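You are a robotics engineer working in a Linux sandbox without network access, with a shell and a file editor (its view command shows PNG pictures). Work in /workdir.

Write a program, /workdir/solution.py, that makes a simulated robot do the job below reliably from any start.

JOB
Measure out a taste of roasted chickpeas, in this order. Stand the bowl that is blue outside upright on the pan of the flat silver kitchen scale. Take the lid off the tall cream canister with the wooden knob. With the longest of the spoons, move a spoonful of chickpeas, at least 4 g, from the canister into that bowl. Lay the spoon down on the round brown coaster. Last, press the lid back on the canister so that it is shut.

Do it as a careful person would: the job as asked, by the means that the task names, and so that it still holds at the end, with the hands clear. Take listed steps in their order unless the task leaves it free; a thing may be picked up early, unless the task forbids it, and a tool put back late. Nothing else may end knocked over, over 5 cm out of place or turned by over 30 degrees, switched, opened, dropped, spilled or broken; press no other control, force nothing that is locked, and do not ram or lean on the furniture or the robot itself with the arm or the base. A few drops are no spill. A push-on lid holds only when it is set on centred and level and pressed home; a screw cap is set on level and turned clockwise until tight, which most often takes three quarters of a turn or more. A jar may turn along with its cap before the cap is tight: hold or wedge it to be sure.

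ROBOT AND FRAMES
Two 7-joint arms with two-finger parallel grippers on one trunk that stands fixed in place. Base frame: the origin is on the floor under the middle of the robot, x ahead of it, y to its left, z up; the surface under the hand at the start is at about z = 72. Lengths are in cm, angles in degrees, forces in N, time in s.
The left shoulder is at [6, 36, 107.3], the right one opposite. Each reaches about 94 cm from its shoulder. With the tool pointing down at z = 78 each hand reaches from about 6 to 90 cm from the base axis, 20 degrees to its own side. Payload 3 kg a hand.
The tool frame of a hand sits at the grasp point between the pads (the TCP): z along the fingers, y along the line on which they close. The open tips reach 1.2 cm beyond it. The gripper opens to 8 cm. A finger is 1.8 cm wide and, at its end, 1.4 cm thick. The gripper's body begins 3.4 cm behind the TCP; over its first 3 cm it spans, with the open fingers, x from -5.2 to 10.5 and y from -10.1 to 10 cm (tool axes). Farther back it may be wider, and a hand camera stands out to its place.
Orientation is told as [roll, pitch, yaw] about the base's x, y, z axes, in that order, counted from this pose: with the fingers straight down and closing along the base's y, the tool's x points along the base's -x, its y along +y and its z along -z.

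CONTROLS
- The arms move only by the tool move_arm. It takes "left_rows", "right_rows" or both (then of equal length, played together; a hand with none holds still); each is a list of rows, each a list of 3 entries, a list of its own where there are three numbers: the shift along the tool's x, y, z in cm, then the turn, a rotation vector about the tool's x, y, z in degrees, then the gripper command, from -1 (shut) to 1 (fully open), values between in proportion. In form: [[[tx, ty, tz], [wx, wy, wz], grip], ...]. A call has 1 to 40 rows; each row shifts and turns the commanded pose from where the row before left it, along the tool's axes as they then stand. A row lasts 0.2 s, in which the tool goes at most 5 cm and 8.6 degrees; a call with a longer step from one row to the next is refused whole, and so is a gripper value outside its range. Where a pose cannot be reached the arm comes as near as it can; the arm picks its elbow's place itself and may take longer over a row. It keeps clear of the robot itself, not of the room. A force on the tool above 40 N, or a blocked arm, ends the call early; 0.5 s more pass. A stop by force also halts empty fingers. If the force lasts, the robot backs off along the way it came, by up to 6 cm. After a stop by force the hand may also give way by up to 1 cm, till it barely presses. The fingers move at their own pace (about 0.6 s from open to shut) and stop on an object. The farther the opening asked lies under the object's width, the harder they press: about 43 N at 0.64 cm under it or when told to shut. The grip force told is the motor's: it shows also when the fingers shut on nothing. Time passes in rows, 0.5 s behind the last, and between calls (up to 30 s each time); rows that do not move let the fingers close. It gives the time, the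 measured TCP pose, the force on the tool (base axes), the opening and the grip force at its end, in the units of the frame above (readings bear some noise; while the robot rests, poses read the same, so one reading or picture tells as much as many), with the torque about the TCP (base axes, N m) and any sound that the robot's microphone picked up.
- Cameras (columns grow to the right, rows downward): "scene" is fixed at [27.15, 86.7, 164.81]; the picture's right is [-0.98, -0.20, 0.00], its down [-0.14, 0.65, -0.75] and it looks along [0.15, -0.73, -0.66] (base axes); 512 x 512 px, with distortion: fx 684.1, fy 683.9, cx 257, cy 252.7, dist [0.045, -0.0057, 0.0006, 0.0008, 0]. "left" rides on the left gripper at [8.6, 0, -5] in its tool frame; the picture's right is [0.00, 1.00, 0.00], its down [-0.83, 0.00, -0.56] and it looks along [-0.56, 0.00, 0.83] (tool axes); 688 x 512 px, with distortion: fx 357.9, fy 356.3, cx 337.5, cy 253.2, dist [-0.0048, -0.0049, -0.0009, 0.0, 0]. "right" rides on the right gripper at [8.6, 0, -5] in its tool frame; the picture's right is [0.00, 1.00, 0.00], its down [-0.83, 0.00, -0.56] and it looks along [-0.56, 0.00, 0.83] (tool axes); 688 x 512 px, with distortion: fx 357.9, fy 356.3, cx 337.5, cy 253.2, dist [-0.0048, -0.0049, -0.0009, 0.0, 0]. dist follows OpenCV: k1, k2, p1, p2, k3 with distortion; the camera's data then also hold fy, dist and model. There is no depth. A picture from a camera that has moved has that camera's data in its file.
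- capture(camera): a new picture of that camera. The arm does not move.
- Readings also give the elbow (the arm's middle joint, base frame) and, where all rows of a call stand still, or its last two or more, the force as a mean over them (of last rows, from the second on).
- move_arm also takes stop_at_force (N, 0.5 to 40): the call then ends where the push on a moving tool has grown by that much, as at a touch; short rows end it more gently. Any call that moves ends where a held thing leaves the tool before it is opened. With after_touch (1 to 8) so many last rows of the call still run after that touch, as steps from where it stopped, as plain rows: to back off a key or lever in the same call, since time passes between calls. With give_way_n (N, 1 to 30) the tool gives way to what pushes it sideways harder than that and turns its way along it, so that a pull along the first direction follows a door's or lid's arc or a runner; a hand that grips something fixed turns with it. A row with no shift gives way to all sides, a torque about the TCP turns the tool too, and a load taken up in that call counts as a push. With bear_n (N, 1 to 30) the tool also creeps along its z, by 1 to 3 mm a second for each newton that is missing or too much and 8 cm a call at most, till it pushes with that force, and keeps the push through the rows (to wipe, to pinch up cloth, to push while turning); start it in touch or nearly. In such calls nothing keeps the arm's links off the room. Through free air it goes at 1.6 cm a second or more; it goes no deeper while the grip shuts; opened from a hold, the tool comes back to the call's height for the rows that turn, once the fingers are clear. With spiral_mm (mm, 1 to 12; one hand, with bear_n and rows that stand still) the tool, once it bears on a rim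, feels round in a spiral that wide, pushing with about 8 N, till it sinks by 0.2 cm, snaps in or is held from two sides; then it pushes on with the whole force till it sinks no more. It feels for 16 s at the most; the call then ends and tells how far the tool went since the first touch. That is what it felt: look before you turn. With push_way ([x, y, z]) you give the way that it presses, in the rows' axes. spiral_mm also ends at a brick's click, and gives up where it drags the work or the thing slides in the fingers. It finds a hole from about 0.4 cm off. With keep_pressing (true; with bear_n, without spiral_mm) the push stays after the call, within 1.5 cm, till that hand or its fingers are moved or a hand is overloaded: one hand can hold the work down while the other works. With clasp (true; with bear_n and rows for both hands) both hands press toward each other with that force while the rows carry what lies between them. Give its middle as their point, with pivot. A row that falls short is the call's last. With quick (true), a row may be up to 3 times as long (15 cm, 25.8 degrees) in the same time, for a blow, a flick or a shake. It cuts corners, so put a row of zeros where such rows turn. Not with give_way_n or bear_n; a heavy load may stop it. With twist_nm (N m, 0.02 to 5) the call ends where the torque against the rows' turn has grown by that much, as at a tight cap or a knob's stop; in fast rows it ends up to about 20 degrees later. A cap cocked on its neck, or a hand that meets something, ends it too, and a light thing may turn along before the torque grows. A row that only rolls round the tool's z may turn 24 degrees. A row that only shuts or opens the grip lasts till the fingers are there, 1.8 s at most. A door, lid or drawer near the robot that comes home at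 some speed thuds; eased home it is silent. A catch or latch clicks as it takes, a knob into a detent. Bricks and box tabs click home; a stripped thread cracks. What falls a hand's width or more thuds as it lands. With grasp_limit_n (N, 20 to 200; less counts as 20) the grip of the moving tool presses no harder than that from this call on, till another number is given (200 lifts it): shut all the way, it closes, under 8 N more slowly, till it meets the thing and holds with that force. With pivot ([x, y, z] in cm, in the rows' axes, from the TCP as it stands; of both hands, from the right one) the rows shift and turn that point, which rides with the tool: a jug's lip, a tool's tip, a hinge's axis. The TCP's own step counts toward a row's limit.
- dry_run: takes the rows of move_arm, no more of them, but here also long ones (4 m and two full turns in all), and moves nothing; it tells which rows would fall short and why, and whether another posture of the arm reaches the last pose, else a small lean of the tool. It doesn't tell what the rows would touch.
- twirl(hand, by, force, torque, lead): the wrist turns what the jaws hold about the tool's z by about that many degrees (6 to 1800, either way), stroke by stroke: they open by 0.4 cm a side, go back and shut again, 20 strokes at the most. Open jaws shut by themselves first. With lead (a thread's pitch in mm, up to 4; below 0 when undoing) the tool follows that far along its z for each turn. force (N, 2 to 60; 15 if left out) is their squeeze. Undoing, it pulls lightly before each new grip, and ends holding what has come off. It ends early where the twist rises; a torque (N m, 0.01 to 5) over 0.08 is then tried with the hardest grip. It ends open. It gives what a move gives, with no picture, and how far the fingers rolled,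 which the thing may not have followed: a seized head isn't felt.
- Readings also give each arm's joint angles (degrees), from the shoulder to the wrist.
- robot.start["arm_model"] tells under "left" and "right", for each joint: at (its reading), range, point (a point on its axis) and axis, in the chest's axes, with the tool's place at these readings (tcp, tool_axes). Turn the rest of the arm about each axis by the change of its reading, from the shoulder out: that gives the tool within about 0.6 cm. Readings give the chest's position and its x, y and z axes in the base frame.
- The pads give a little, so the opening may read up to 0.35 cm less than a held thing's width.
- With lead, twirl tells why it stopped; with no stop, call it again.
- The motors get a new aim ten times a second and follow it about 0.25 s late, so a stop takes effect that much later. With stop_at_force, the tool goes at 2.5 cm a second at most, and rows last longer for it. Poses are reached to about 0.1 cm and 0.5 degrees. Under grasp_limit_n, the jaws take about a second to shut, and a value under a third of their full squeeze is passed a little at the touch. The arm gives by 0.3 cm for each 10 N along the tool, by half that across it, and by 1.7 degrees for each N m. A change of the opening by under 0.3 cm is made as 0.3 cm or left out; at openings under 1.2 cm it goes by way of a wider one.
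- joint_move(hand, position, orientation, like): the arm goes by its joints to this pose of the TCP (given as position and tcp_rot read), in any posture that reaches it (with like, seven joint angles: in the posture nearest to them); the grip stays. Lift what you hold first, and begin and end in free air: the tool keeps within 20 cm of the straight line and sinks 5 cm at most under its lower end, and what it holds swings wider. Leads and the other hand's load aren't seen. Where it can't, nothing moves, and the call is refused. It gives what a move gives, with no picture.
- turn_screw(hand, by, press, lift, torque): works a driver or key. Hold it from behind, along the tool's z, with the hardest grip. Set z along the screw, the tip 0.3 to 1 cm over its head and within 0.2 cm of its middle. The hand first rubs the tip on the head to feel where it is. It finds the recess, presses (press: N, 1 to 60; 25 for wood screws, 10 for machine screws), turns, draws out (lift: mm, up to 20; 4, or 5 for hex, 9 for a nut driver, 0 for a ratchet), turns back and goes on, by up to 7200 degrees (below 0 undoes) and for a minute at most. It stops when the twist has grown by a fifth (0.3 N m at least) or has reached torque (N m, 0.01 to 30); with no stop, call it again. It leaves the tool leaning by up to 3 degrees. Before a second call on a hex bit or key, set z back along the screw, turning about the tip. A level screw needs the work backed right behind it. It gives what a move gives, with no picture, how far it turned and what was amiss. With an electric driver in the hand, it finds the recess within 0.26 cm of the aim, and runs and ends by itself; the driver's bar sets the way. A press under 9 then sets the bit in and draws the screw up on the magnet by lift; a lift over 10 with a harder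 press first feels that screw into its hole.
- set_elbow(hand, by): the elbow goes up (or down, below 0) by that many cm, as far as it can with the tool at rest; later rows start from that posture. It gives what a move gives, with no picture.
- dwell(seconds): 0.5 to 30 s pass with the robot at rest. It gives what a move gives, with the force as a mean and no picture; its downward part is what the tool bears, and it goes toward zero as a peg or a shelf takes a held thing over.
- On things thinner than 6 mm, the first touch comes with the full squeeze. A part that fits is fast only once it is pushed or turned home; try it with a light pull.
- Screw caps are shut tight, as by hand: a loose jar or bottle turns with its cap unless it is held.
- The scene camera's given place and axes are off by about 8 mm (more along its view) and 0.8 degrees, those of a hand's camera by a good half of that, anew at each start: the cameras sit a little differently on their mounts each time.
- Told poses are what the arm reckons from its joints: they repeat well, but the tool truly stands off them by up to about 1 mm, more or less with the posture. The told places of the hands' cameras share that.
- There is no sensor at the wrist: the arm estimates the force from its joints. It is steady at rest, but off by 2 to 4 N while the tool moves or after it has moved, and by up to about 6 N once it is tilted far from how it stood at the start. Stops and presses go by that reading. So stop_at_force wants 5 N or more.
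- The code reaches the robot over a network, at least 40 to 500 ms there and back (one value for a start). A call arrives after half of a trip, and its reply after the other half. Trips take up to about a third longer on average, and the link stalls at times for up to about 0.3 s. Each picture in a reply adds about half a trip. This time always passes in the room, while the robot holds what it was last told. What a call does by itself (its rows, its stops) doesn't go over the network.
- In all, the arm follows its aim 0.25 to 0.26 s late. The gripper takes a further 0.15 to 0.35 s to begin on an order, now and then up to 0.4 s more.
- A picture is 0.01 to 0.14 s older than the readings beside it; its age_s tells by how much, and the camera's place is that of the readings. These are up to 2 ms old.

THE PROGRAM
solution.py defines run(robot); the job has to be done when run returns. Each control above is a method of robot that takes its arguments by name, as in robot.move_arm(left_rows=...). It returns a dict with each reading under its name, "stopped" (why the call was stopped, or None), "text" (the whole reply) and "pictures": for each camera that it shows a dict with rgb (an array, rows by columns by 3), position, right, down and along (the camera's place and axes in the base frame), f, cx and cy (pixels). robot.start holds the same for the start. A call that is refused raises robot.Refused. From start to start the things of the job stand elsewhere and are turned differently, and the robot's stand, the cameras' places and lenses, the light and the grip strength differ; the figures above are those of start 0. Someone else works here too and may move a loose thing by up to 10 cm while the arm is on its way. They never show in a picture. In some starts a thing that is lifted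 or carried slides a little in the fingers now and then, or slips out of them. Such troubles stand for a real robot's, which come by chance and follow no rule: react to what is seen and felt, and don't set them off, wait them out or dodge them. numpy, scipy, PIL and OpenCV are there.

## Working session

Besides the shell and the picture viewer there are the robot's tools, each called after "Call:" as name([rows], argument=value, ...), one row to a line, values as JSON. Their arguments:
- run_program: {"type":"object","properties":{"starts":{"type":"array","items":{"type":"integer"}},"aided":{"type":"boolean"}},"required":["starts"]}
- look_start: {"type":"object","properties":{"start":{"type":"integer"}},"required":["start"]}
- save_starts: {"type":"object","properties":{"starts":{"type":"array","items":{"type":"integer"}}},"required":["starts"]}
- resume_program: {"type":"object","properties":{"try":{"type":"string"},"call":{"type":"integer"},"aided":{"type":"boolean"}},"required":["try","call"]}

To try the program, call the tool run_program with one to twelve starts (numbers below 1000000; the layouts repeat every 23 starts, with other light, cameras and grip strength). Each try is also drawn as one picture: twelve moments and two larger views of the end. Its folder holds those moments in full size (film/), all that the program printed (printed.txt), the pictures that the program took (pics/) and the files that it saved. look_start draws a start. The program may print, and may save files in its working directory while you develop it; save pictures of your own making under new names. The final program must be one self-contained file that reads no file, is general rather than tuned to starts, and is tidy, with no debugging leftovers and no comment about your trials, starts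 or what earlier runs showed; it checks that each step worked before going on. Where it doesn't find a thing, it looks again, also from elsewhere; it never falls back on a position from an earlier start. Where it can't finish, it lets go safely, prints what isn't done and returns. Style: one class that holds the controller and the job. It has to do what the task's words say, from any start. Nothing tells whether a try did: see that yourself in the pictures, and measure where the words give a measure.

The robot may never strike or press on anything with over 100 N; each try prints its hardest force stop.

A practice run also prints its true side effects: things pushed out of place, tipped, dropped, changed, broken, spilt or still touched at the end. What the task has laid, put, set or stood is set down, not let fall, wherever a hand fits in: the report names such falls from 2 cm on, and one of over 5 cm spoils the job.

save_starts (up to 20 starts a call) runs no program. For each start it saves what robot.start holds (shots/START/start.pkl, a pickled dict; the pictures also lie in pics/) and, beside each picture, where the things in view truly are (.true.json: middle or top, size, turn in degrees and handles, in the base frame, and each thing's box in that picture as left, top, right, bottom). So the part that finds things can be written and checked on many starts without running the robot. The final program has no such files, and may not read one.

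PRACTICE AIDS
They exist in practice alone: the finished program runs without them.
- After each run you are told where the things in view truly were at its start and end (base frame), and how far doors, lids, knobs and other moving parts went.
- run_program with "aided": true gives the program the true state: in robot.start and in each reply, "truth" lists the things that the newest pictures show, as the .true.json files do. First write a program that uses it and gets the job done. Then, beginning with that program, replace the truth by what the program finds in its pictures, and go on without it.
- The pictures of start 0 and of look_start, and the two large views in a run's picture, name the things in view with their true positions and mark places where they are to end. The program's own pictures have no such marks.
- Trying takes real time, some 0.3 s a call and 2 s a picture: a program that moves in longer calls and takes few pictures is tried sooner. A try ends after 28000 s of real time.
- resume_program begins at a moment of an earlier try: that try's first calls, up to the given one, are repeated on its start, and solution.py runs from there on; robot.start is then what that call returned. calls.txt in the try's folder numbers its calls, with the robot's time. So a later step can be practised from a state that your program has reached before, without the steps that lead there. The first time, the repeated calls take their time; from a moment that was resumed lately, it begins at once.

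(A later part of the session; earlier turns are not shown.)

```bash
cd /workdir && cat dev/debug.py dev/lg.sh dev/t7.py; ls runs/012_start66; cut -c1-220 runs/012_start66/log.txt | sed -n 1,400p | awk 'NR>60' | head -120
```

```text
# ---- development harness (not part of the final program)
import pickle, time, traceback, json
NAMES={'bowl':'rinsing bowl','scale':'kitchen scale','coaster':'coaster','canister':'chickpea canister','lid':'lid','spoon':'spoon'}
class Spy:
    def __init__(s, robot): s.r=robot; s.start=robot.start; s.Refused=robot.Refused; s.truth={}; s.calls=0; s.fresh={}
    def __getattr__(s, name):
        def call(**kw):
            d=getattr(s.r,name)(**kw); s.calls+=1
            if d.get('truth') is not None and d.get('pictures'):
                s.fresh={t['name']:t for t in d['truth']}; s.truth.update(s.fresh)
            return d
        return call
class Debug(TasteJob):
    def __init__(s, robot):
        super().__init__(Spy(robot)); s.log=open('log.txt','w'); s.n=0; s.notes=[]
    def say(s,*a): print(f"[{s.robot.calls} {s.reading['clock']:.0f}s]",*a,file=s.log,flush=True)
    def err(s,name):
        t=s.robot.fresh.get(NAMES[name])
        if not t: return ''
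        c=place(s.things[name],(0,0,{'bowl':3.4,'scale':.9,'coaster':.3,'canister':6.75,'lid':2.2,'spoon':.9}[name]))
        return f"err={(c-t['centre']).round(2).tolist()} tilt={tilt(s.things[name]):.0f}/{t.get('tilt')}"+(f" yaw={wrap(heading(s.things[name])-t['yaw']):.0f}" if name=='spoon' else '')
    def snap(s,hand):
        v=super().snap(hand); s.n+=1; p=v['picture']
        pickle.dump({'pic':p,'truth':list(s.robot.fresh.values()),'read':{k:x for k,x in s.reading.items() if k not in('pictures','text','truth')},'things':dict(s.things),'held':s.held,'in_hand':s.in_hand,'bias':s.hold_bias,'mount':s.mount_error,'hand':hand},open(f'p{s.n:02d}.pkl','wb'))
        return v
    def send(s,paths,**o):
        try: super().send(paths,**o)
        finally:
            h=list(paths)[0]; r=s.reading; d=inv(paths[h][-1])@s.tool(h)
            s.say(' mv',h[0],len(paths[h]),o or '',r[h+'_position'],f"d={np.linalg.norm(d[:3,3]):.2f}/{np.linalg.norm(rotvec(d)):.1f}",'F',r[h+'_wrist_force'],'w',r[h+'_gripper_width'],'q',np.round(r[h+'_joint angles']).astype(int).tolist(),f"tw={s.posture(h,s.tool(h)).twist:.0f}",r.get('heard') or '',(r['stopped'] or '').replace('stopped in ','')[:70])
    def fit(s,view,name,*a,**k):
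        r=super().fit(view,name,*a,**k); s.fits.append(f'{r[1]:.2f}/{len(r[2])}'); return r
    fits=[]
    def look(s,name,*a,**k):
        s.fits=[]; old=s.things[name]; r=super().look(name,*a,**k)
        s.say('look',f'p{s.n:02d}',name,r is not None,s.fits,f'moved={apart(old,s.things[name]):.2f}',s.err(name))
        if apart(old,s.things[name])>1.5: s.notes.append(f'{name} moved {apart(old,s.things[name]):.0f}@{s.robot.calls}')
        return r
    def grasp(s,name):
        s.fits=[]; r=super().grasp(name); s.say('grasp',f'p{s.n:02d}',name,r,s.fits,s.err(name),'in_hand',s.in_hand[:3,3].round(2),'bias',s.hold_bias[:3,3].round(2),rotvec(s.hold_bias).round(1)); return r
    def check_hold(s):
        s.fits=[]; old=s.in_hand; name=s.held; r=super().check_hold(); d=s.in_hand@inv(old)
        s.say('hold',f'p{s.n:02d}',name,[s.fits[0],max(s.fits[1:])],d[:3,3].round(2),rotvec(d).round(1),s.err(name)); return r
    def fill_depth(s,view):
        r=super().fill_depth(view); s.say('fill',f'p{s.n:02d}',round(r,1)); s.notes.append(f'fill {r:.1f}'); return r
    def read_display(s,view):
        r=super().read_display(view); s.say('display',f'p{s.n:02d}',r); s.notes.append(r); return r
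    def recover(s,t):
        s.say('RECOVER',traceback.format_stack()[-2][:0]); return super().recover(t)
    def attempt(s,step):
        s.say('STEP',step.__name__)
        def wrapped():
            try: step()
            except Exception as e: s.say('ERROR',e,[f'{f.name}:{f.lineno}' for f in traceback.extract_tb(e.__traceback__)][1:]); raise
        r=super().attempt(wrapped)
        if step.__name__=='survey':
            s.say(' '.join(f"{n}{(p[:2,3]-s.robot.truth[NAMES[n]]['centre'][:2]).round(2)}" for n,p in s.things.items() if NAMES[n] in s.robot.truth))
            pickle.dump((s.things,s.clutter,s.table_box,s.mount_error),open('survey.pkl','wb'))
        return r
def run(robot):
    job=Debug(robot)
    try: job.run()
    except Exception as e:
        job.say(traceback.format_exc()); print('CRASH',repr(e)[:150])
    print(job.notes)
#!/bin/bash
# lg.sh run_start from to [width]
awk -v a=$2 -v b=$3 '{n=substr($1,2)+0; if(n>=a&&n<=b)print}' /workdir/runs/${1/_/_start}/log.txt | tr -d ",'" | sed -E 's/q \[[-0-9 ]*\] tw=[-0-9]*//; s/\{stop_at_force: ([0-9.]*)\}/S\1/; s/the force on the tool changed.*/FORCE/; s/  +/ /g' | cut -c1-${4:-150}
from vt import *
ims=[]
for a in sys.argv[1:]:
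    r,p=a.split(':'); v=V(); view,T=load(v,glob.glob(f'/workdir/runs/{r.replace("_","_start")}/p{int(p):02d}.pkl')[0])
    im=view['picture']['rgb'][...,::-1].copy(); cv2.putText(im,a,(5,15),0,0.5,(0,255,255)); ims.append(im)
mosaic(ims,2,'m0.png')
calls.txt
film
film.png
log.txt
p01.pkl
p02.pkl
p03.pkl
p04.pkl
p05.pkl
p06.pkl
p07.pkl
p08.pkl
p09.pkl
p10.pkl
p11.pkl
p12.pkl
p13.pkl
p14.pkl
p15.pkl
p16.pkl
p17.pkl
p18.pkl
p19.pkl
p20.pkl
p21.pkl
p22.pkl
p23.pkl
p24.pkl
p25.pkl
p26.pkl
p27.pkl
p28.pkl
p29.pkl
p30.pkl
p31.pkl
p32.pkl
p33.pkl
p34.pkl
p35.pkl
p36.pkl
p37.pkl
p38.pkl
p39.pkl
p40.pkl
p41.pkl
p42.pkl
p43.pkl
p44.pkl
p45.pkl
p46.pkl
p47.pkl
p48.pkl
p49.pkl
p50.pkl
p51.pkl
p52.pkl
p53.pkl
p54.pkl
p55.pkl
p56.pkl
p57.pkl
p58.pkl
p59.pkl
p60.pkl
p61.pkl
p62.pkl
p63.pkl
p64.pkl
p65.pkl
p66.pkl
p67.pkl
p68.pkl
p69.pkl
p70.pkl
p71.pkl
p72.pkl
p73.pkl
p74.pkl
p75.pkl
p76.pkl
p77.pkl
p78.pkl
p79.pkl
p80.pkl
p81.pkl
p82.pkl
p83.pkl
p84.pkl
p85.pkl
p86.pkl
p87.pkl
p88.pkl
p89.pkl
p90.pkl
p91.pkl
p92.pkl
p93.pkl
pics
printed.txt
solution.py
survey.pkl
[62 95s]  mv l 3  [67.4, 8.91, 75.98] d=0.07/0.0 F [-0.7, 1.0, 1.0] w 4.58 q [19, 48, 5, 96, -7, 37, -92] tw=-96  
[63 97s]  mv l 10  [67.4, 8.82, 88.96] d=0.09/0.0 F [0.9, 2.6, 0.8] w 4.58 q [17, 34, 8, 98, -6, 49, -92] tw=-96  
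[64 97s] look p20 lid True ['1.00/161'] moved=0.16 err=[0.14, 0.14, 0.0] tilt=0/0
[65 100s]  mv l 8  [57.96, -6.13, 98.89] d=0.13/0.3 F [0.0, -0.4, 0.8] w 4.58 q [35, 23, 10, 102, -29, 53, -90] tw=-93  
[66 100s] look p21 canister True ['0.72/192'] moved=0.13 err=[0.13, 0.1, 0.05] tilt=0/0
[66 100s] fill p21 4.9
[66 100s] STEP serve
[67 105s]  mv l 22  [31.79, 52.03, 114.93] d=0.22/0.5 F [-1.3, 1.4, -1.3] w 4.58 q [-9, -50, -17, 148, -13, 81, -18] tw=-31  
[68 111s]  mv r 24  [38.94, -0.18, 86.5] d=0.04/0.2 F [1.2, 1.1, 1.5] w 2.55 q [22, 11, 25, 142, -55, 26, -75] tw=80  
[69 111s] look p22 spoon True ['0.98/199'] moved=0.19 err=[-0.18, -0.06, 0.0] tilt=0/0 yaw=0
[70 112s]  mv r 2  [38.84, -0.34, 83.57] d=0.05/0.2 F [3.2, 0.0, 0.6] w 2.55 q [24, 16, 23, 141, -63, 25, -68] tw=73  
[71 116s]  mv r 15 {'stop_at_force': 7.0} [38.85, -0.29, 76.56] d=0.03/0.1 F [1.1, -0.5, -0.2] w 2.55 q [28, 28, 17, 135, -78, 24, -53] tw=58  
[72 116s] look p23 spoon True ['0.96/266'] moved=0.05 err=[-0.22, -0.09, 0.0] tilt=0/0 yaw=0
[73 118s]  mv r 10 {'stop_at_force': 5} [38.84, -0.29, 75.58] d=2.55/0.1 F [1.0, 0.5, -0.7] w 2.55 q [29, 30, 16, 134, -80, 24, -51] tw=56  row 5 (right hand): the force on the tool changed by as much as was as
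[74 119s]  mv r 1  [38.85, -0.32, 75.68] d=0.06/0.0 F [-0.3, 0.8, -1.1] w 2.55 q [28, 30, 16, 134, -80, 24, -52] tw=56  
[75 120s]  mv r 3  [38.85, -0.32, 75.68] d=0.00/0.0 F [-0.2, 0.9, -1.0] w 0.0 q [28, 30, 16, 134, -80, 24, -52] tw=56  
[76 122s]  mv r 3  [38.85, -0.32, 75.68] d=0.00/0.0 F [-0.2, 1.1, -1.2] w 2.6 q [28, 30, 16, 134, -80, 24, -52] tw=56  
[77 124s]  mv r 5  [38.81, -0.39, 88.71] d=0.09/0.3 F [0.3, 1.2, -0.9] w 2.6 q [21, 7, 27, 144, -48, 27, -80] tw=83  
[78 124s] look p24 spoon True ['0.93/179'] moved=0.09 err=[-0.29, -0.13, 2.04] tilt=0/0 yaw=-0
[78 124s] grasp p24 spoon False ['0.93/179'] err=[-0.29, -0.13, 2.04] tilt=0/0 yaw=-0 in_hand [0.02 0.06 4.  ] bias [ 0.    0.   -0.01] [ 1.1 -0.1 -0. ]
[79 126s]  mv r 2  [38.75, -0.29, 88.59] d=0.07/0.2 F [-1.0, -1.2, 0.5] w 2.6 q [21, 7, 27, 143, -49, 27, -79] tw=83  
[80 126s] look p25 spoon True ['0.94/182'] moved=0.04 err=[-0.33, -0.13, 2.04] tilt=0/0 yaw=0
[81 127s]  mv r 2  [38.66, -0.38, 85.48] d=0.11/0.2 F [0.2, 1.5, 1.5] w 2.6 q [22, 13, 24, 142, -58, 26, -72] tw=77  
[82 130s]  mv r 14 {'stop_at_force': 7.0} [38.6, -0.41, 78.71] d=0.17/0.5 F [0.6, 0.6, 3.6] w 2.6 q [26, 24, 19, 137, -73, 25, -58] tw=63  
[83 130s] look p26 spoon True ['0.99/252'] moved=0.11 err=[-0.22, -0.1, 2.04] tilt=0/0 yaw=0
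[84 133s]  mv r 10 {'stop_at_force': 5} [38.81, -0.32, 75.08] d=0.03/0.1 F [1.4, 2.1, 2.1] w 2.6 q [29, 31, 16, 134, -82, 24, -50] tw=54  
[85 134s]  mv r 1  [38.82, -0.34, 75.18] d=0.05/0.0 F [1.2, 1.6, 1.1] w 2.6 q [29, 30, 16, 134, -82, 24, -50] tw=54  
[86 136s]  mv r 3  [38.82, -0.34, 75.18] d=0.00/0.0 F [1.2, 1.7, 1.1] w 0.0 q [29, 30, 16, 134, -82, 24, -50] tw=54  
[87 138s]  mv r 3  [38.81, -0.34, 75.18] d=0.01/0.0 F [1.0, 1.6, 1.1] w 2.6 q [29, 30, 16, 134, -82, 24, -50] tw=54  
[88 139s]  mv r 5  [38.78, -0.37, 88.22] d=0.06/0.0 F [2.0, 1.1, -2.2] w 2.6 q [21, 8, 27, 143, -50, 27, -78] tw=82  
[89 139s] look p27 spoon True ['0.95/185'] moved=0.08 err=[-0.3, -0.12, 2.04] tilt=0/0 yaw=-0
[89 139s] grasp p27 spoon False ['0.95/185'] err=[-0.3, -0.12, 2.04] tilt=0/0 yaw=-0 in_hand [0.02 0.06 4.  ] bias [ 0.    0.   -0.01] [ 1.1 -0.1 -0. ]
[90 141s]  mv r 2  [38.77, -0.33, 88.55] d=0.06/0.2 F [-0.2, 2.4, -3.6] w 2.6 q [21, 7, 27, 144, -49, 27, -79] tw=83  
[91 141s] look p28 spoon True ['0.94/182'] moved=0.03 err=[-0.31, -0.15, 2.04] tilt=0/0 yaw=-0
[92 142s]  mv r 2  [38.63, -0.43, 85.55] d=0.10/0.2 F [0.1, 0.4, 1.6] w 2.6 q [22, 12, 25, 142, -58, 26, -72] tw=77  
[93 146s]  mv r 14 {'stop_at_force': 7.0} [38.69, -0.4, 78.61] d=0.04/0.6 F [1.6, 2.9, 1.7] w 2.6 q [26, 24, 19, 137, -74, 25, -57] tw=63  
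[94 146s] look p29 spoon True ['0.98/252'] moved=0.10 err=[-0.22, -0.12, 2.04] tilt=0/0 yaw=0
[95 149s]  mv r 10 {'stop_at_force': 5} [38.79, -0.34, 75.07] d=0.02/0.6 F [0.1, -1.2, 2.2] w 2.6 q [28, 31, 16, 134, -82, 23, -50] tw=55  
[96 150s]  mv r 1  [38.78, -0.33, 75.15] d=0.07/0.0 F [1.2, -1.1, 0.9] w 2.6 q [28, 30, 16, 134, -82, 23, -51] tw=55  
[97 151s]  mv r 3  [38.78, -0.33, 75.15] d=0.00/0.0 F [1.2, -1.1, 0.8] w 0.0 q [28, 30, 16, 134, -82, 23, -51] tw=55  
[98 153s]  mv r 3  [38.78, -0.33, 75.15] d=0.00/0.0 F [1.2, -1.0, 0.7] w 2.6 q [28, 30, 16, 134, -82, 23, -51] tw=55  
[99 154s]  mv r 5  [38.75, -0.35, 88.19] d=0.05/0.1 F [1.3, -0.7, 0.6] w 2.6 q [20, 8, 27, 144, -50, 26, -79] tw=83  
[100 154s] look p30 spoon True ['0.94/185'] moved=0.06 err=[-0.27, -0.12, 2.04] tilt=0/0 yaw=0
[100 154s] grasp p30 spoon False ['0.94/185'] err=[-0.27, -0.12, 2.04] tilt=0/0 yaw=0 in_hand [0.02 0.06 4.  ] bias [ 0.    0.   -0.01] [ 1.1 -0.1 -0. ]
[101 156s]  mv r 2  [38.74, -0.28, 88.57] d=0.07/0.1 F [0.7, -0.5, -1.1] w 2.6 q [20, 8, 28, 143, -49, 27, -79] tw=83  
[102 156s] look p31 spoon True ['0.94/182'] moved=0.06 err=[-0.33, -0.16, 2.04] tilt=0/0 yaw=-0
[103 157s]  mv r 2  [38.72, -0.38, 85.57] d=0.03/0.1 F [0.4, 1.9, -0.9] w 2.6 q [22, 13, 25, 142, -58, 26, -72] tw=77  
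[104 161s]  mv r 14 {'stop_at_force': 7.0} [38.78, -0.37, 78.6] d=0.09/0.1 F [-0.2, 2.2, 2.0] w 2.6 q [26, 25, 19, 137, -75, 24, -57] tw=62  
[105 161s] look p32 spoon True ['0.98/255'] moved=0.09 err=[-0.24, -0.14, 2.04] tilt=0/0 yaw=-0
[106 164s]  mv r 10 {'stop_at_force': 5} [38.79, -0.45, 75.09] d=0.09/0.1 F [-0.8, 0.1, 1.5] w 2.6 q [28, 31, 16, 134, -82, 24, -50] tw=54  
[107 165s]  mv r 1  [38.79, -0.45, 75.2] d=0.04/0.1 F [0.6, -0.3, -0.2] w 2.6 q [28, 30, 16, 134, -82, 24, -50] tw=54  
[108 166s]  mv r 3  [38.79, -0.45, 75.19] d=0.01/0.0 F [0.7, -0.2, -0.2] w 0.0 q [28, 30, 16, 134, -82, 24, -50] tw=54  
[109 168s]  mv r 3  [38.79, -0.45, 75.19] d=0.00/0.0 F [0.6, -0.2, -0.2] w 2.6 q [28, 30, 16, 134, -82, 24, -50] tw=54  
[110 170s]  mv r 5  [38.81, -0.44, 88.13] d=0.06/0.1 F [1.2, 0.6, -0.4] w 2.6 q [20, 8, 27, 143, -50, 27, -78] tw=82  
[111 170s] look p33 spoon True ['0.93/183'] moved=0.08 err=[-0.31, -0.11, 2.04] tilt=0/0 yaw=0
[111 170s] grasp p33 spoon False ['0.93/183'] err=[-0.31, -0.11, 2.04] tilt=0/0 yaw=0 in_hand [0.02 0.06 4.  ] bias [ 0.    0.   -0.01] [ 1.1 -0.1 -0. ]
[111 170s] ERROR the spoon could not be grasped ['serve:1111', 'take_spoon:1062', 'take:903']
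[111 170s] RECOVER 
[112 171s]  mv r 3  [38.75, -0.41, 88.19] d=0.09/0.1 F [1.0, -0.2, -0.5] w 2.6 q [20, 8, 27, 143, -50, 27, -78] tw=82  
[113 173s]  mv r 6  [38.82, -0.41, 96.13] d=0.09/0.1 F [-0.3, 0.9, -1.6] w 2.6 q [20, -5, 30, 144, -28, 33, -97] tw=94  
[114 175s]  mv r 4  [38.66, -0.33, 88.58] d=0.04/0.2 F [1.2, 0.1, 0.7] w 2.6 q [20, 7, 28, 144, -49, 27, -79] tw=83  
[115 175s] look p34 spoon True ['0.94/183'] moved=0.03 err=[-0.32, -0.14, 2.04] tilt=0/0 yaw=-0
[116 176s]  mv r 2  [38.75, -0.38, 85.55] d=0.07/0.5 F [1.3, 0.2, -0.6] w 2.6 q [21, 13, 26, 142, -58, 26, -72] tw=78  
[117 180s]  mv r 14 {'stop_at_force': 7.0} [38.69, -0.35, 78.6] d=0.02/0.2 F [1.9, 0.0, 2.4] w 2.6 q [26, 25, 20, 137, -74, 25, -57] tw=63  
[118 180s] look p35 spoon True ['0.98/253'] moved=0.10 err=[-0.22, -0.12, 2.04] tilt=0/0 yaw=0
[119 183s]  mv r 10 {'stop_at_force': 5} [38.9, -0.32, 75.07] d=0.11/0.3 F [1.3, 0.1, 1.0] w 2.6 q [28, 31, 17, 133, -82, 24, -51] tw=55  
[120 184s]  mv r 1  [38.89, -0.33, 75.25] d=0.03/0.1 F [0.2, 1.5, 1.5] w 2.6 q [28, 30, 17, 134, -81, 24, -51] tw=55  
[121 185s]  mv r 3  [38.88, -0.34, 75.25] d=0.01/0.5 F [-1.3, 2.5, 1.3] w 0.0 q [28, 30, 17, 134, -82, 24, -50] tw=54  
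[122 187s]  mv r 3  [38.88, -0.34, 75.25] d=0.00/0.0 F [-1.2, 2.4, 1.2] w 2.6 q [28, 30, 17, 134, -82, 24, -50] tw=54  
[123 188s]  mv r 5  [38.96, -0.43, 88.21] d=0.13/0.5 F [0.3, 2.1, -2.0] w 2.6 q [20, 8, 28, 143, -50, 27, -79] tw=83  
[124 188s] look p36 spoon True ['0.94/184'] moved=0.08 err=[-0.3, -0.13, 2.04] tilt=0/0 yaw=0
[124 188s] grasp p36 spoon False ['0.94/184'] err=[-0.3, -0.13, 2.04] tilt=0/0 yaw=0 in_hand [0.02 0.06 4.  ] bias [ 0.    0.   -0.01] [ 1.1 -0.1 -0. ]
[125 190s]  mv r 2  [38.67, -0.3, 88.55] d=0.08/0.0 F [1.7, 1.4, -0.7] w 2.6 q [20, 8, 28, 143, -49, 27, -79] tw=83  
[126 190s] look p37 spoon True ['0.93/182'] moved=0.02 err=[-0.32, -0.14, 2.04] tilt=0/0 yaw=-0
[127 191s]  mv r 2  [38.73, -0.31, 85.66] d=0.10/0.0 F [0.1, 0.8, 0.6] w 2.6 q [21, 13, 26, 142, -57, 26, -72] tw=77  
[128 195s]  mv r 15 {'stop_at_force': 7.0} [38.74, -0.25, 78.6] d=0.13/0.1 F [1.6, 0.2, 2.4] w 2.6 q [26, 25, 20, 137, -75, 25, -57] tw=63  
[129 195s] look p38 spoon True ['0.98/250'] moved=0.11 err=[-0.22, -0.09, 2.04] tilt=0/0 yaw=0
[130 198s]  mv r 10 {'stop_at_force': 5} [38.82, -0.44, 75.08] d=0.11/0.5 F [1.1, 0.2, 3.2] w 2.6 q [28, 31, 16, 134, -83, 24, -49] tw=53  
[131 199s]  mv r 1  [38.81, -0.44, 75.19] d=0.04/0.0 F [1.5, 0.2, 2.1] w 2.6 q [28, 30, 17, 134, -83, 24, -50] tw=53  
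[132 200s]  mv r 3  [38.81, -0.44, 75.18] d=0.01/0.0 F [1.5, 0.2, 2.2] w 0.0 q [28, 30, 17, 134, -83, 24, -50] tw=53  
[133 202s]  mv r 3  [38.81, -0.44, 75.18] d=0.00/0.0 F [1.4, 0.2, 2.2] w 2.6 q [28, 30, 17, 134, -83, 24, -50] tw=53  
[134 204s]  mv r 5  [38.83, -0.46, 88.23] d=0.06/0.1 F [1.7, 1.3, -0.5] w 2.6 q [20, 8, 27, 144, -51, 26, -78] tw=82  
[135 204s] look p39 spoon True ['0.94/183'] moved=0.10 err=[-0.31, -0.13, 2.04] tilt=0/0 yaw=0
[135 204s] grasp p39 spoon False ['0.94/183'] err=[-0.31, -0.13, 2.04] tilt=0/0 yaw=0 in_hand [0.02 0.06 4.  ] bias [ 0.    0.   -0.01] [ 1.1 -0.1 -0. ]
[136 205s]  mv r 2  [38.72, -0.31, 88.61] d=0.06/0.1 F [3.0, 0.7, -0.8] w 2.6 q [20, 8, 28, 143, -49, 27, -79] tw=83  
[137 205s] look p40 spoon True ['0.94/183'] moved=0.01 err=[-0.3, -0.13, 2.04] tilt=0/0 yaw=-0
[138 207s]  mv r 2  [38.69, -0.41, 85.52] d=0.08/0.1 F [1.1, 1.0, 0.4] w 2.6 q [21, 13, 26, 142, -58, 26, -72] tw=77  
[139 210s]  mv r 14 {'stop_at_force': 7.0} [38.68, -0.38, 78.54] d=0.06/0.1 F [0.9, 0.7, 1.1] w 2.6 q [26, 25, 19, 137, -75, 25, -57] tw=62  
[140 210s] look p41 spoon True ['0.99/256'] moved=0.08 err=[-0.22, -0.12, 2.04] tilt=0/0 yaw=0
[141 213s]  mv r 10 {'stop_at_force': 5} [38.85, -0.32, 75.08] d=0.06/0.2 F [1.0, 0.0, 1.8] w 2.6 q [28, 31, 17, 133, -82, 24, -50] tw=55  
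[142 214s]  mv r 1  [38.85, -0.32, 75.25] d=0.02/0.1 F [0.5, 1.5, 2.0] w 2.6 q [28, 30, 17, 134, -81, 24, -51] tw=55  
[143 216s]  mv r 3  [38.85, -0.32, 75.25] d=0.00/0.0 F [0.5, 1.6, 2.0] w 0.0 q [28, 30, 17, 134, -81, 24, -51] tw=55  
[144 217s]  mv r 3  [38.85, -0.32, 75.25] d=0.00/0.0 F [0.5, 1.6, 1.9] w 2.6 q [28, 30, 17, 134, -81, 24, -51] tw=55  
[145 219s]  mv r 5  [38.9, -0.42, 88.18] d=0.13/0.2 F [0.4, 1.8, -0.4] w 2.6 q [20, 8, 28, 143, -50, 27, -78] tw=83  
[146 219s] look p42 spoon True ['0.94/185'] moved=0.09 err=[-0.31, -0.12, 2.04] tilt=0/0 yaw=0
[146 219s] grasp p42 spoon False ['0.94/185'] err=[-0.31, -0.12, 2.04] tilt=0/0 yaw=0 in_hand [0.02 0.06 4.  ] bias [ 0.    0.   -0.01] [ 1.1 -0.1 -0. ]
[147 221s]  mv r 2  [38.66, -0.28, 88.62] d=0.09/0.1 F [-0.1, 0.7, -2.0] w 2.6 q [20, 7, 28, 144, -49, 27, -79] tw=83  
[148 221s] look p43 spoon True ['0.94/183'] moved=0.02 err=[-0.31, -0.14, 2.04] tilt=0/0 yaw=-0
[149 222s]  mv r 2  [38.76, -0.37, 85.5] d=0.09/0.1 F [1.1, 2.1, 0.1] w 2.6 q [21, 13, 26, 142, -58, 26, -72] tw=77  
[150 225s]  mv r 14 {'stop_at_force': 7.0} [38.69, -0.36, 78.73] d=0.15/0.1 F [0.8, 2.2, 0.8] w 2.6 q [26, 24, 20, 137, -75, 25, -57] tw=62  
[151 225s] look p44 spoon True ['0.98/251'] moved=0.07 err=[-0.24, -0.13, 2.04] tilt=0/0 yaw=0
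[152 228s]  mv r 10 {'stop_at_force': 5} [38.86, -0.41, 75.06] d=0.09/0.1 F [1.8, 1.3, 1.4] w 2.6 q [28, 31, 17, 134, -82, 24, -50] tw=54  
[153 229s]  mv r 1  [38.81, -0.43, 75.18] d=0.06/0.0 F [0.9, 0.5, 0.2] w 2.6 q [28, 30, 17, 134, -82, 24, -50] tw=54  
[154 231s]  mv r 3  [38.8, -0.41, 75.17] d=0.02/0.3 F [0.2, 0.5, -0.5] w 0.0 q [28, 30, 17, 134, -82, 24, -50] tw=54  
[155 233s]  mv r 3  [38.8, -0.41, 75.17] d=0.00/0.0 F [0.2, 0.6, -0.6] w 2.6 q [28, 30, 17, 134, -82, 24, -50] tw=54  
[156 234s]  mv r 5  [38.85, -0.47, 88.17] d=0.08/0.0 F [1.6, 3.5, -2.0] w 2.6 q [20, 8, 28, 143, -50, 27, -78] tw=82  
[157 234s] look p45 spoon True ['0.94/184'] moved=0.08 err=[-0.31, -0.1, 2.04] tilt=0/0 yaw=0
[157 234s] grasp p45 spoon False ['0.94/184'] err=[-0.31, -0.1, 2.04] tilt=0/0 yaw=0 in_hand [0.02 0.06 4.  ] bias [ 0.    0.   -0.01] [ 1.1 -0.1 -0. ]
[157 234s] ERROR the spoon could not be grasped ['serve:1111', 'take_spoon:1062', 'take:903']
[157 234s] RECOVER 
[158 236s]  mv r 3  [38.84, -0.43, 88.15] d=0.05/0.0 F [1.3, 3.5, -1.8] w 2.6 q [20, 8, 28, 143, -51, 27, -78] tw=82  
[159 238s]  mv r 6  [38.87, -0.38, 96.17] d=0.06/0.0 F [-0.1, 0.2, -1.9] w 2.6 q [20, -5, 30, 144, -28, 33, -97] tw=94  
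[160 240s]  mv r 4  [38.71, -0.33, 88.55] d=0.03/0.2 F [0.2, -0.7, 1.3] w 2.6 q [19, 8, 28, 144, -49, 27, -79] tw=83  
[161 240s] look p46 spoon True ['0.94/181'] moved=0.03 err=[-0.32, -0.13, 2.04] tilt=0/0 yaw=-0
[162 241s]  mv r 2  [38.63, -0.38, 85.55] d=0.08/0.1 F [0.8, 2.3, 1.1] w 2.6 q [21, 13, 26, 142, -58, 26, -72] tw=77  
[163 245s]  mv r 14 {'stop_at_force': 7.0} [38.7, -0.34, 78.61] d=0.03/0.3 F [-0.4, -0.2, 1.6] w 2.6 q [25, 25, 20, 137, -75, 25, -57] tw=62  
[164 245s] look p47 spoon True ['0.97/253'] moved=0.09 err=[-0.24, -0.1, 2.04] tilt=0/0 yaw=0
[165 248s]  mv r 10 {'stop_at_force': 5} [38.8, -0.35, 75.06] d=0.03/0.3 F [0.4, 0.4, 3.0] w 2.6 q [27, 31, 17, 134, -82, 24, -50] tw=55  
[166 248s]  mv r 1  [38.78, -0.37, 75.17] d=0.05/0.0 F [-0.8, 1.5, 0.8] w 2.6 q [27, 31, 17, 134, -82, 24, -51] tw=55  
[167 250s]  mv r 3  [38.78, -0.37, 75.16] d=0.01/0.0 F [-0.9, 1.7, 0.9] w 0.0 q [27, 31, 17, 134, -82, 24, -51] tw=55  
```

```bash
cd /workdir && grep -n "force on the tool\|blocked" runs/012_start63/log.txt | cut -c1-250; echo; grep -v " mv " runs/012_start60/log.txt | cut -c1-200 | head -90
```

```text
39:[42 56s]  mv l 12 {'stop_at_force': 6} [54.7, -20.15, 79.59] d=1.45/0.5 F [2.6, -0.4, -3.0] w 0.93 q [38, 54, 12, 80, 10, 43, 7] tw=1  row 9 (left hand): the force on the tool changed by as much as was ask
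60:[61 93s]  mv r 12 {'stop_at_force': 6} [74.51, -19.54, 75.95] d=1.42/0.2 F [0.7, 0.0, 1.3] w 1.95 q [-1, 54, 18, 86, -22, 43, -64] tw=76  row 9 (right hand): the force on the tool changed by as much as was as
73:[72 114s]  mv r 10 {'stop_at_force': 5} [52.7, -2.56, 73.47] d=0.44/0.2 F [1.6, -0.4, 3.0] w 2.64 q [21, 46, 13, 103, -4, 51, 22] tw=-14  row 10 (right hand): the force on the tool changed by as much as was a
126:[121 208s]  mv r 21 {'stop_at_force': 8} [73.71, -5.53, 89.37] d=1.92/0.5 F [0.0, -1.1, -0.4] w 1.95 q [-126, -56, 135, 74, 40, 65, -114] tw=96  row 17 (right hand): the force on the tool changed by as much as was a
128:[123 212s]  mv r 8 {'bear_n': 20} [73.87, -5.38, 87.98] d=0.10/0.2 F [0.3, 0.1, 0.1] w 1.95 q [-126, -57, 135, 75, 41, 63, -114] tw=95 pop row 5 (right hand): the force on the tool passed its limit at 40 N (th

[0 0s] STEP survey
[9 8s] bowl[0.04 0.  ] scale[ 0.04 -0.02] coaster[ 0.1  -0.02] spoon[-0.    0.03] lid[ 0.05 -0.06] canister[ 0.05 -0.06]
[9 8s] STEP stand_bowl
[12 24s] look p07 bowl True ['0.85/272'] moved=0.12 err=[-0.07, -0.05, 0.0] tilt=0/0
[15 29s] look p08 bowl True ['0.64/127', '0.69/135'] moved=0.12 err=[0.03, 0.01, 0.0] tilt=0/0
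[18 34s] grasp p09 bowl True ['0.87/90', '0.86/89'] err=[0.03, -0.19, 0.0] tilt=0/0 in_hand [ 0.15 -5.67  7.1 ] bias [ 0.03 -0.09 -0.04] [-0.6 -0.3  0. ]
[21 36s] hold p10 bowl ['0.00/16', '0.85/104'] [-0.02 -0.16  0.06] [-6.  -0.2 -0. ] err=[0.09, -0.04, -0.01] tilt=5/5
[32 48s] ERROR the bowl slipped out of the fingers ['stand_bowl:1029', 'hover:981', 'carry:971', 'travel:354', 'go:316', 'move:313', 'play:287', 'send:1231', 'send:277']
[32 48s] RECOVER 
[36 53s] look p11 bowl False ['0.00/19', '0.21/67'] moved=0.00 err=[0.12, -2.61, -1.0] tilt=0/20
[38 56s] look p12 bowl True ['0.82/243'] moved=1.58 err=[-0.09, 0.01, -0.29] tilt=18/20
[40 58s] look p13 bowl True ['0.75/240'] moved=0.13 err=[-0.19, 0.09, -0.29] tilt=18/20
[44 64s] look p14 bowl False ['0.41/130', '0.20/64'] moved=0.00 err=[-0.19, -1.11, -0.09] tilt=18/15
[46 67s] look p15 bowl True ['0.74/221'] moved=1.03 err=[-0.12, -0.08, -0.09] tilt=18/15
[48 69s] look p16 bowl False ['0.42/135', '0.21/67'] moved=0.00 err=[-0.12, -0.08, -0.09] tilt=18/15
[50 72s] look p17 bowl True ['0.73/218'] moved=0.04 err=[-0.14, -0.11, -0.09] tilt=18/15
[54 79s] look p18 bowl False ['0.42/133', '0.22/69'] moved=0.00 err=[-0.14, -0.11, -0.09] tilt=18/15
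[56 82s] look p19 bowl True ['0.76/228'] moved=0.04 err=[-0.13, -0.07, -0.09] tilt=18/15
[58 84s] look p20 bowl False ['0.42/133', '0.22/69'] moved=0.00 err=[-0.13, -0.07, -0.09] tilt=18/15
[60 86s] look p21 bowl True ['0.72/217'] moved=0.02 err=[-0.12, -0.08, -0.09] tilt=18/15
[63 92s] look p22 bowl True ['0.15/27', '0.61/110'] moved=2.01 err=[-0.09, -0.05, 0.0] tilt=0/0
[65 94s] look p23 bowl True ['0.77/247'] moved=0.13 err=[-0.16, 0.06, 0.0] tilt=0/0
[67 97s] look p24 bowl True ['0.72/230'] moved=0.06 err=[-0.15, 0.12, 0.0] tilt=0/0
[70 102s] look p25 bowl True ['0.65/130', '0.65/130'] moved=0.13 err=[-0.18, -0.01, 0.0] tilt=0/0
[73 106s] grasp p26 bowl True ['0.66/65', '0.67/66'] err=[-0.08, -0.01, 0.0] tilt=0/0 in_hand [ 0.11 -5.6   7.04] bias [ 0.02 -0.04 -0.05] [-0.3  0.  -0.1]
[76 109s] hold p27 bowl ['0.00/19', '0.83/97'] [ 0.02 -0.11  0.02] [-5.6  0.2  0. ] err=[-0.2, -0.16, 0.02] tilt=5/5
[81 114s] ERROR the bowl slipped out of the fingers ['stand_bowl:1029', 'hover:981', 'carry:971', 'travel:354', 'go:316', 'move:313', 'play:287', 'send:1231', 'send:277']
[81 114s] RECOVER 
[85 120s] look p28 bowl True ['0.65/185', '0.65/185'] moved=0.22 err=[-0.1, 0.02, 0.0] tilt=0/0
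[87 123s] look p29 scale True ['1.00/96'] moved=0.08 err=[-0.04, -0.04, 0.0] tilt=0/0
[87 123s] display p29 333.0
[87 123s] STEP open_canister
[89 126s] look p30 lid True ['0.67/114', '0.67/114', '0.17/26', '0.00/13'] moved=0.06 err=[0.0, -0.03, 0.0] tilt=0/0
[92 131s] look p31 lid True ['0.68/126', '0.68/126'] moved=0.01 err=[0.01, -0.03, 0.0] tilt=0/0
[95 136s] grasp p32 lid True ['0.59/79', '0.62/83'] err=[0.01, -0.03, 0.0] tilt=0/0 in_hand [-0.01  0.01  4.  ] bias [0.   0.03 0.01] [ 3.  -0.6  0. ]
[97 138s] hold p33 lid ['0.76/103', '0.73/98'] [0. 0. 0.] [ 0.  0. -0.] err=[-0.01, -0.03, -0.06] tilt=0/0
[99 143s] hold p34 lid ['0.93/124', '0.92/123'] [0. 0. 0.] [ 0.  0. -0.] err=[0.04, -0.03, 0.03] tilt=0/0
[103 150s] look p35 lid True ['0.96/166'] moved=0.07 err=[-0.05, -0.07, 0.0] tilt=0/0
[105 153s] look p36 canister True ['0.67/186', '0.67/186', '0.46/83'] moved=0.09 err=[-0.04, 0.05, 0.05] tilt=0/0
[105 153s] fill p36 5.0
[105 153s] STEP serve
[107 157s] look p37 spoon True ['0.49/107', '0.94/182', '0.23/53', '0.49/86'] moved=1.26 err=[-0.17, 0.19, 0.0] tilt=0/0 yaw=-0
[110 164s] look p38 spoon True ['0.92/245'] moved=0.02 err=[-0.18, 0.21, 0.0] tilt=0/0 yaw=-0
[114 169s] grasp p39 spoon True ['0.91/128', '0.91/129'] err=[-0.18, 0.11, 0.0] tilt=0/5 yaw=-0 in_hand [-0.56 -0.04  1.34] bias [0.02 0.01 0.06] [ 0.  -1.1 -0.1]
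[116 171s] hold p40 spoon ['0.82/115', '0.91/128'] [-0.02 -0.05  0.07] [-0.   0.6  0.1] err=[-0.18, 0.0, -0.05] tilt=1/5 yaw=-2
[118 174s] hold p41 spoon ['0.91/129', '0.94/132'] [ 0. -0.  0.] [-0.  0.  0.] err=[-0.2, -0.04, 0.0] tilt=0/5 yaw=-1
[122 181s] look p42 spoon True ['0.93/176'] moved=0.11 err=[-0.14, 0.12, 0.0] tilt=0/0 yaw=-0
[124 183s] look p43 spoon True ['0.97/194'] moved=0.10 err=[-0.09, 0.2, 0.0] tilt=0/0 yaw=-0
[127 188s] look p44 spoon True ['0.99/275'] moved=0.08 err=[-0.17, 0.21, 0.0] tilt=0/0 yaw=-0
[131 193s] grasp p45 spoon True ['0.97/179', '0.94/173'] err=[-0.17, 0.11, 0.0] tilt=0/0 yaw=-0 in_hand [3.68 0.05 3.02] bias [0.04 0.   0.21] [-0.  -1.9  0. ]
[133 195s] hold p46 spoon ['0.94/177', '0.95/178'] [-0.  0.  0.] [ 0.  0. -0.] err=[-0.18, 0.14, -0.02] tilt=0/0 yaw=1
[135 204s] hold p47 spoon ['0.68/126', '0.96/175'] [-0.18 -0.11  0.02] [-0.   1.2  0.3] err=[0.01, -0.02, 0.04] tilt=10/8 yaw=-0
[136 204s] look p48 canister True ['0.78/120'] moved=0.11 err=[-0.05, -0.06, 0.05] tilt=0/0
[142 222s] hold p49 spoon ['0.77/141', '0.94/186'] [0.14 0.03 0.13] [ 0.  -9.3  0.5] err=[0.13, -0.05, -0.02] tilt=1/3 yaw=0
[144 229s] ERROR the left hand stopped short: out of reach ['serve:1114', 'pour:1088', 'hover:981', 'carry:971', 'travel:354', 'go:320']
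[144 229s] RECOVER 
[146 231s] ERROR the left hand stopped short: out of reach ['serve:1114', 'pour:1088', 'hover:981', 'carry:971', 'travel:354', 'go:320']
[146 231s] RECOVER 
[148 233s] ERROR the left hand stopped short: out of reach ['serve:1114', 'pour:1088', 'hover:981', 'carry:971', 'travel:354', 'go:320']
[148 233s] RECOVER 
[150 236s] ERROR the left hand stopped short: out of reach ['serve:1114', 'pour:1088', 'hover:981', 'carry:971', 'travel:354', 'go:320']
[150 236s] RECOVER 
[152 238s] ERROR the left hand stopped short: out of reach ['serve:1114', 'pour:1088', 'hover:981', 'carry:971', 'travel:354', 'go:320']
[152 238s] RECOVER 
[154 240s] ERROR the left hand stopped short: out of reach ['serve:1114', 'pour:1088', 'hover:981', 'carry:971', 'travel:354', 'go:320']
[154 240s] STEP withdraw
[155 241s] ERROR the left hand stopped short: out of reach ['withdraw:1149', 'put_aside:1011', 'carry:971', 'travel:354', 'go:320']
[155 241s] RECOVER 
[157 244s] ERROR the left hand stopped short: out of reach ['withdraw:1149', 'put_aside:1011', 'carry:971', 'travel:354', 'go:320']
[157 244s] RECOVER 
[159 247s] ERROR the left hand stopped short: out of reach ['withdraw:1149', 'put_aside:1011', 'carry:971', 'travel:354', 'go:320']
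[159 247s] RECOVER 
[161 249s] ERROR the left hand stopped short: out of reach ['withdraw:1149', 'put_aside:1011', 'carry:971', 'travel:354', 'go:320']
[161 249s] RECOVER 
[163 252s] ERROR the left hand stopped short: out of reach ['withdraw:1149', 'put_aside:1011', 'carry:971', 'travel:354', 'go:320']
[163 252s] RECOVER 
[166 262s] hold p50 spoon ['0.98/198', '0.98/195'] [-0.  0.  0.] [0. 0. 0.] err=[0.05, 0.13, 0.05] tilt=0/2 yaw=0
[170 269s] look p51 spoon True ['0.86/163'] moved=0.10 err=[0.01, 0.02, 0.0] tilt=0/4 yaw=-0
```

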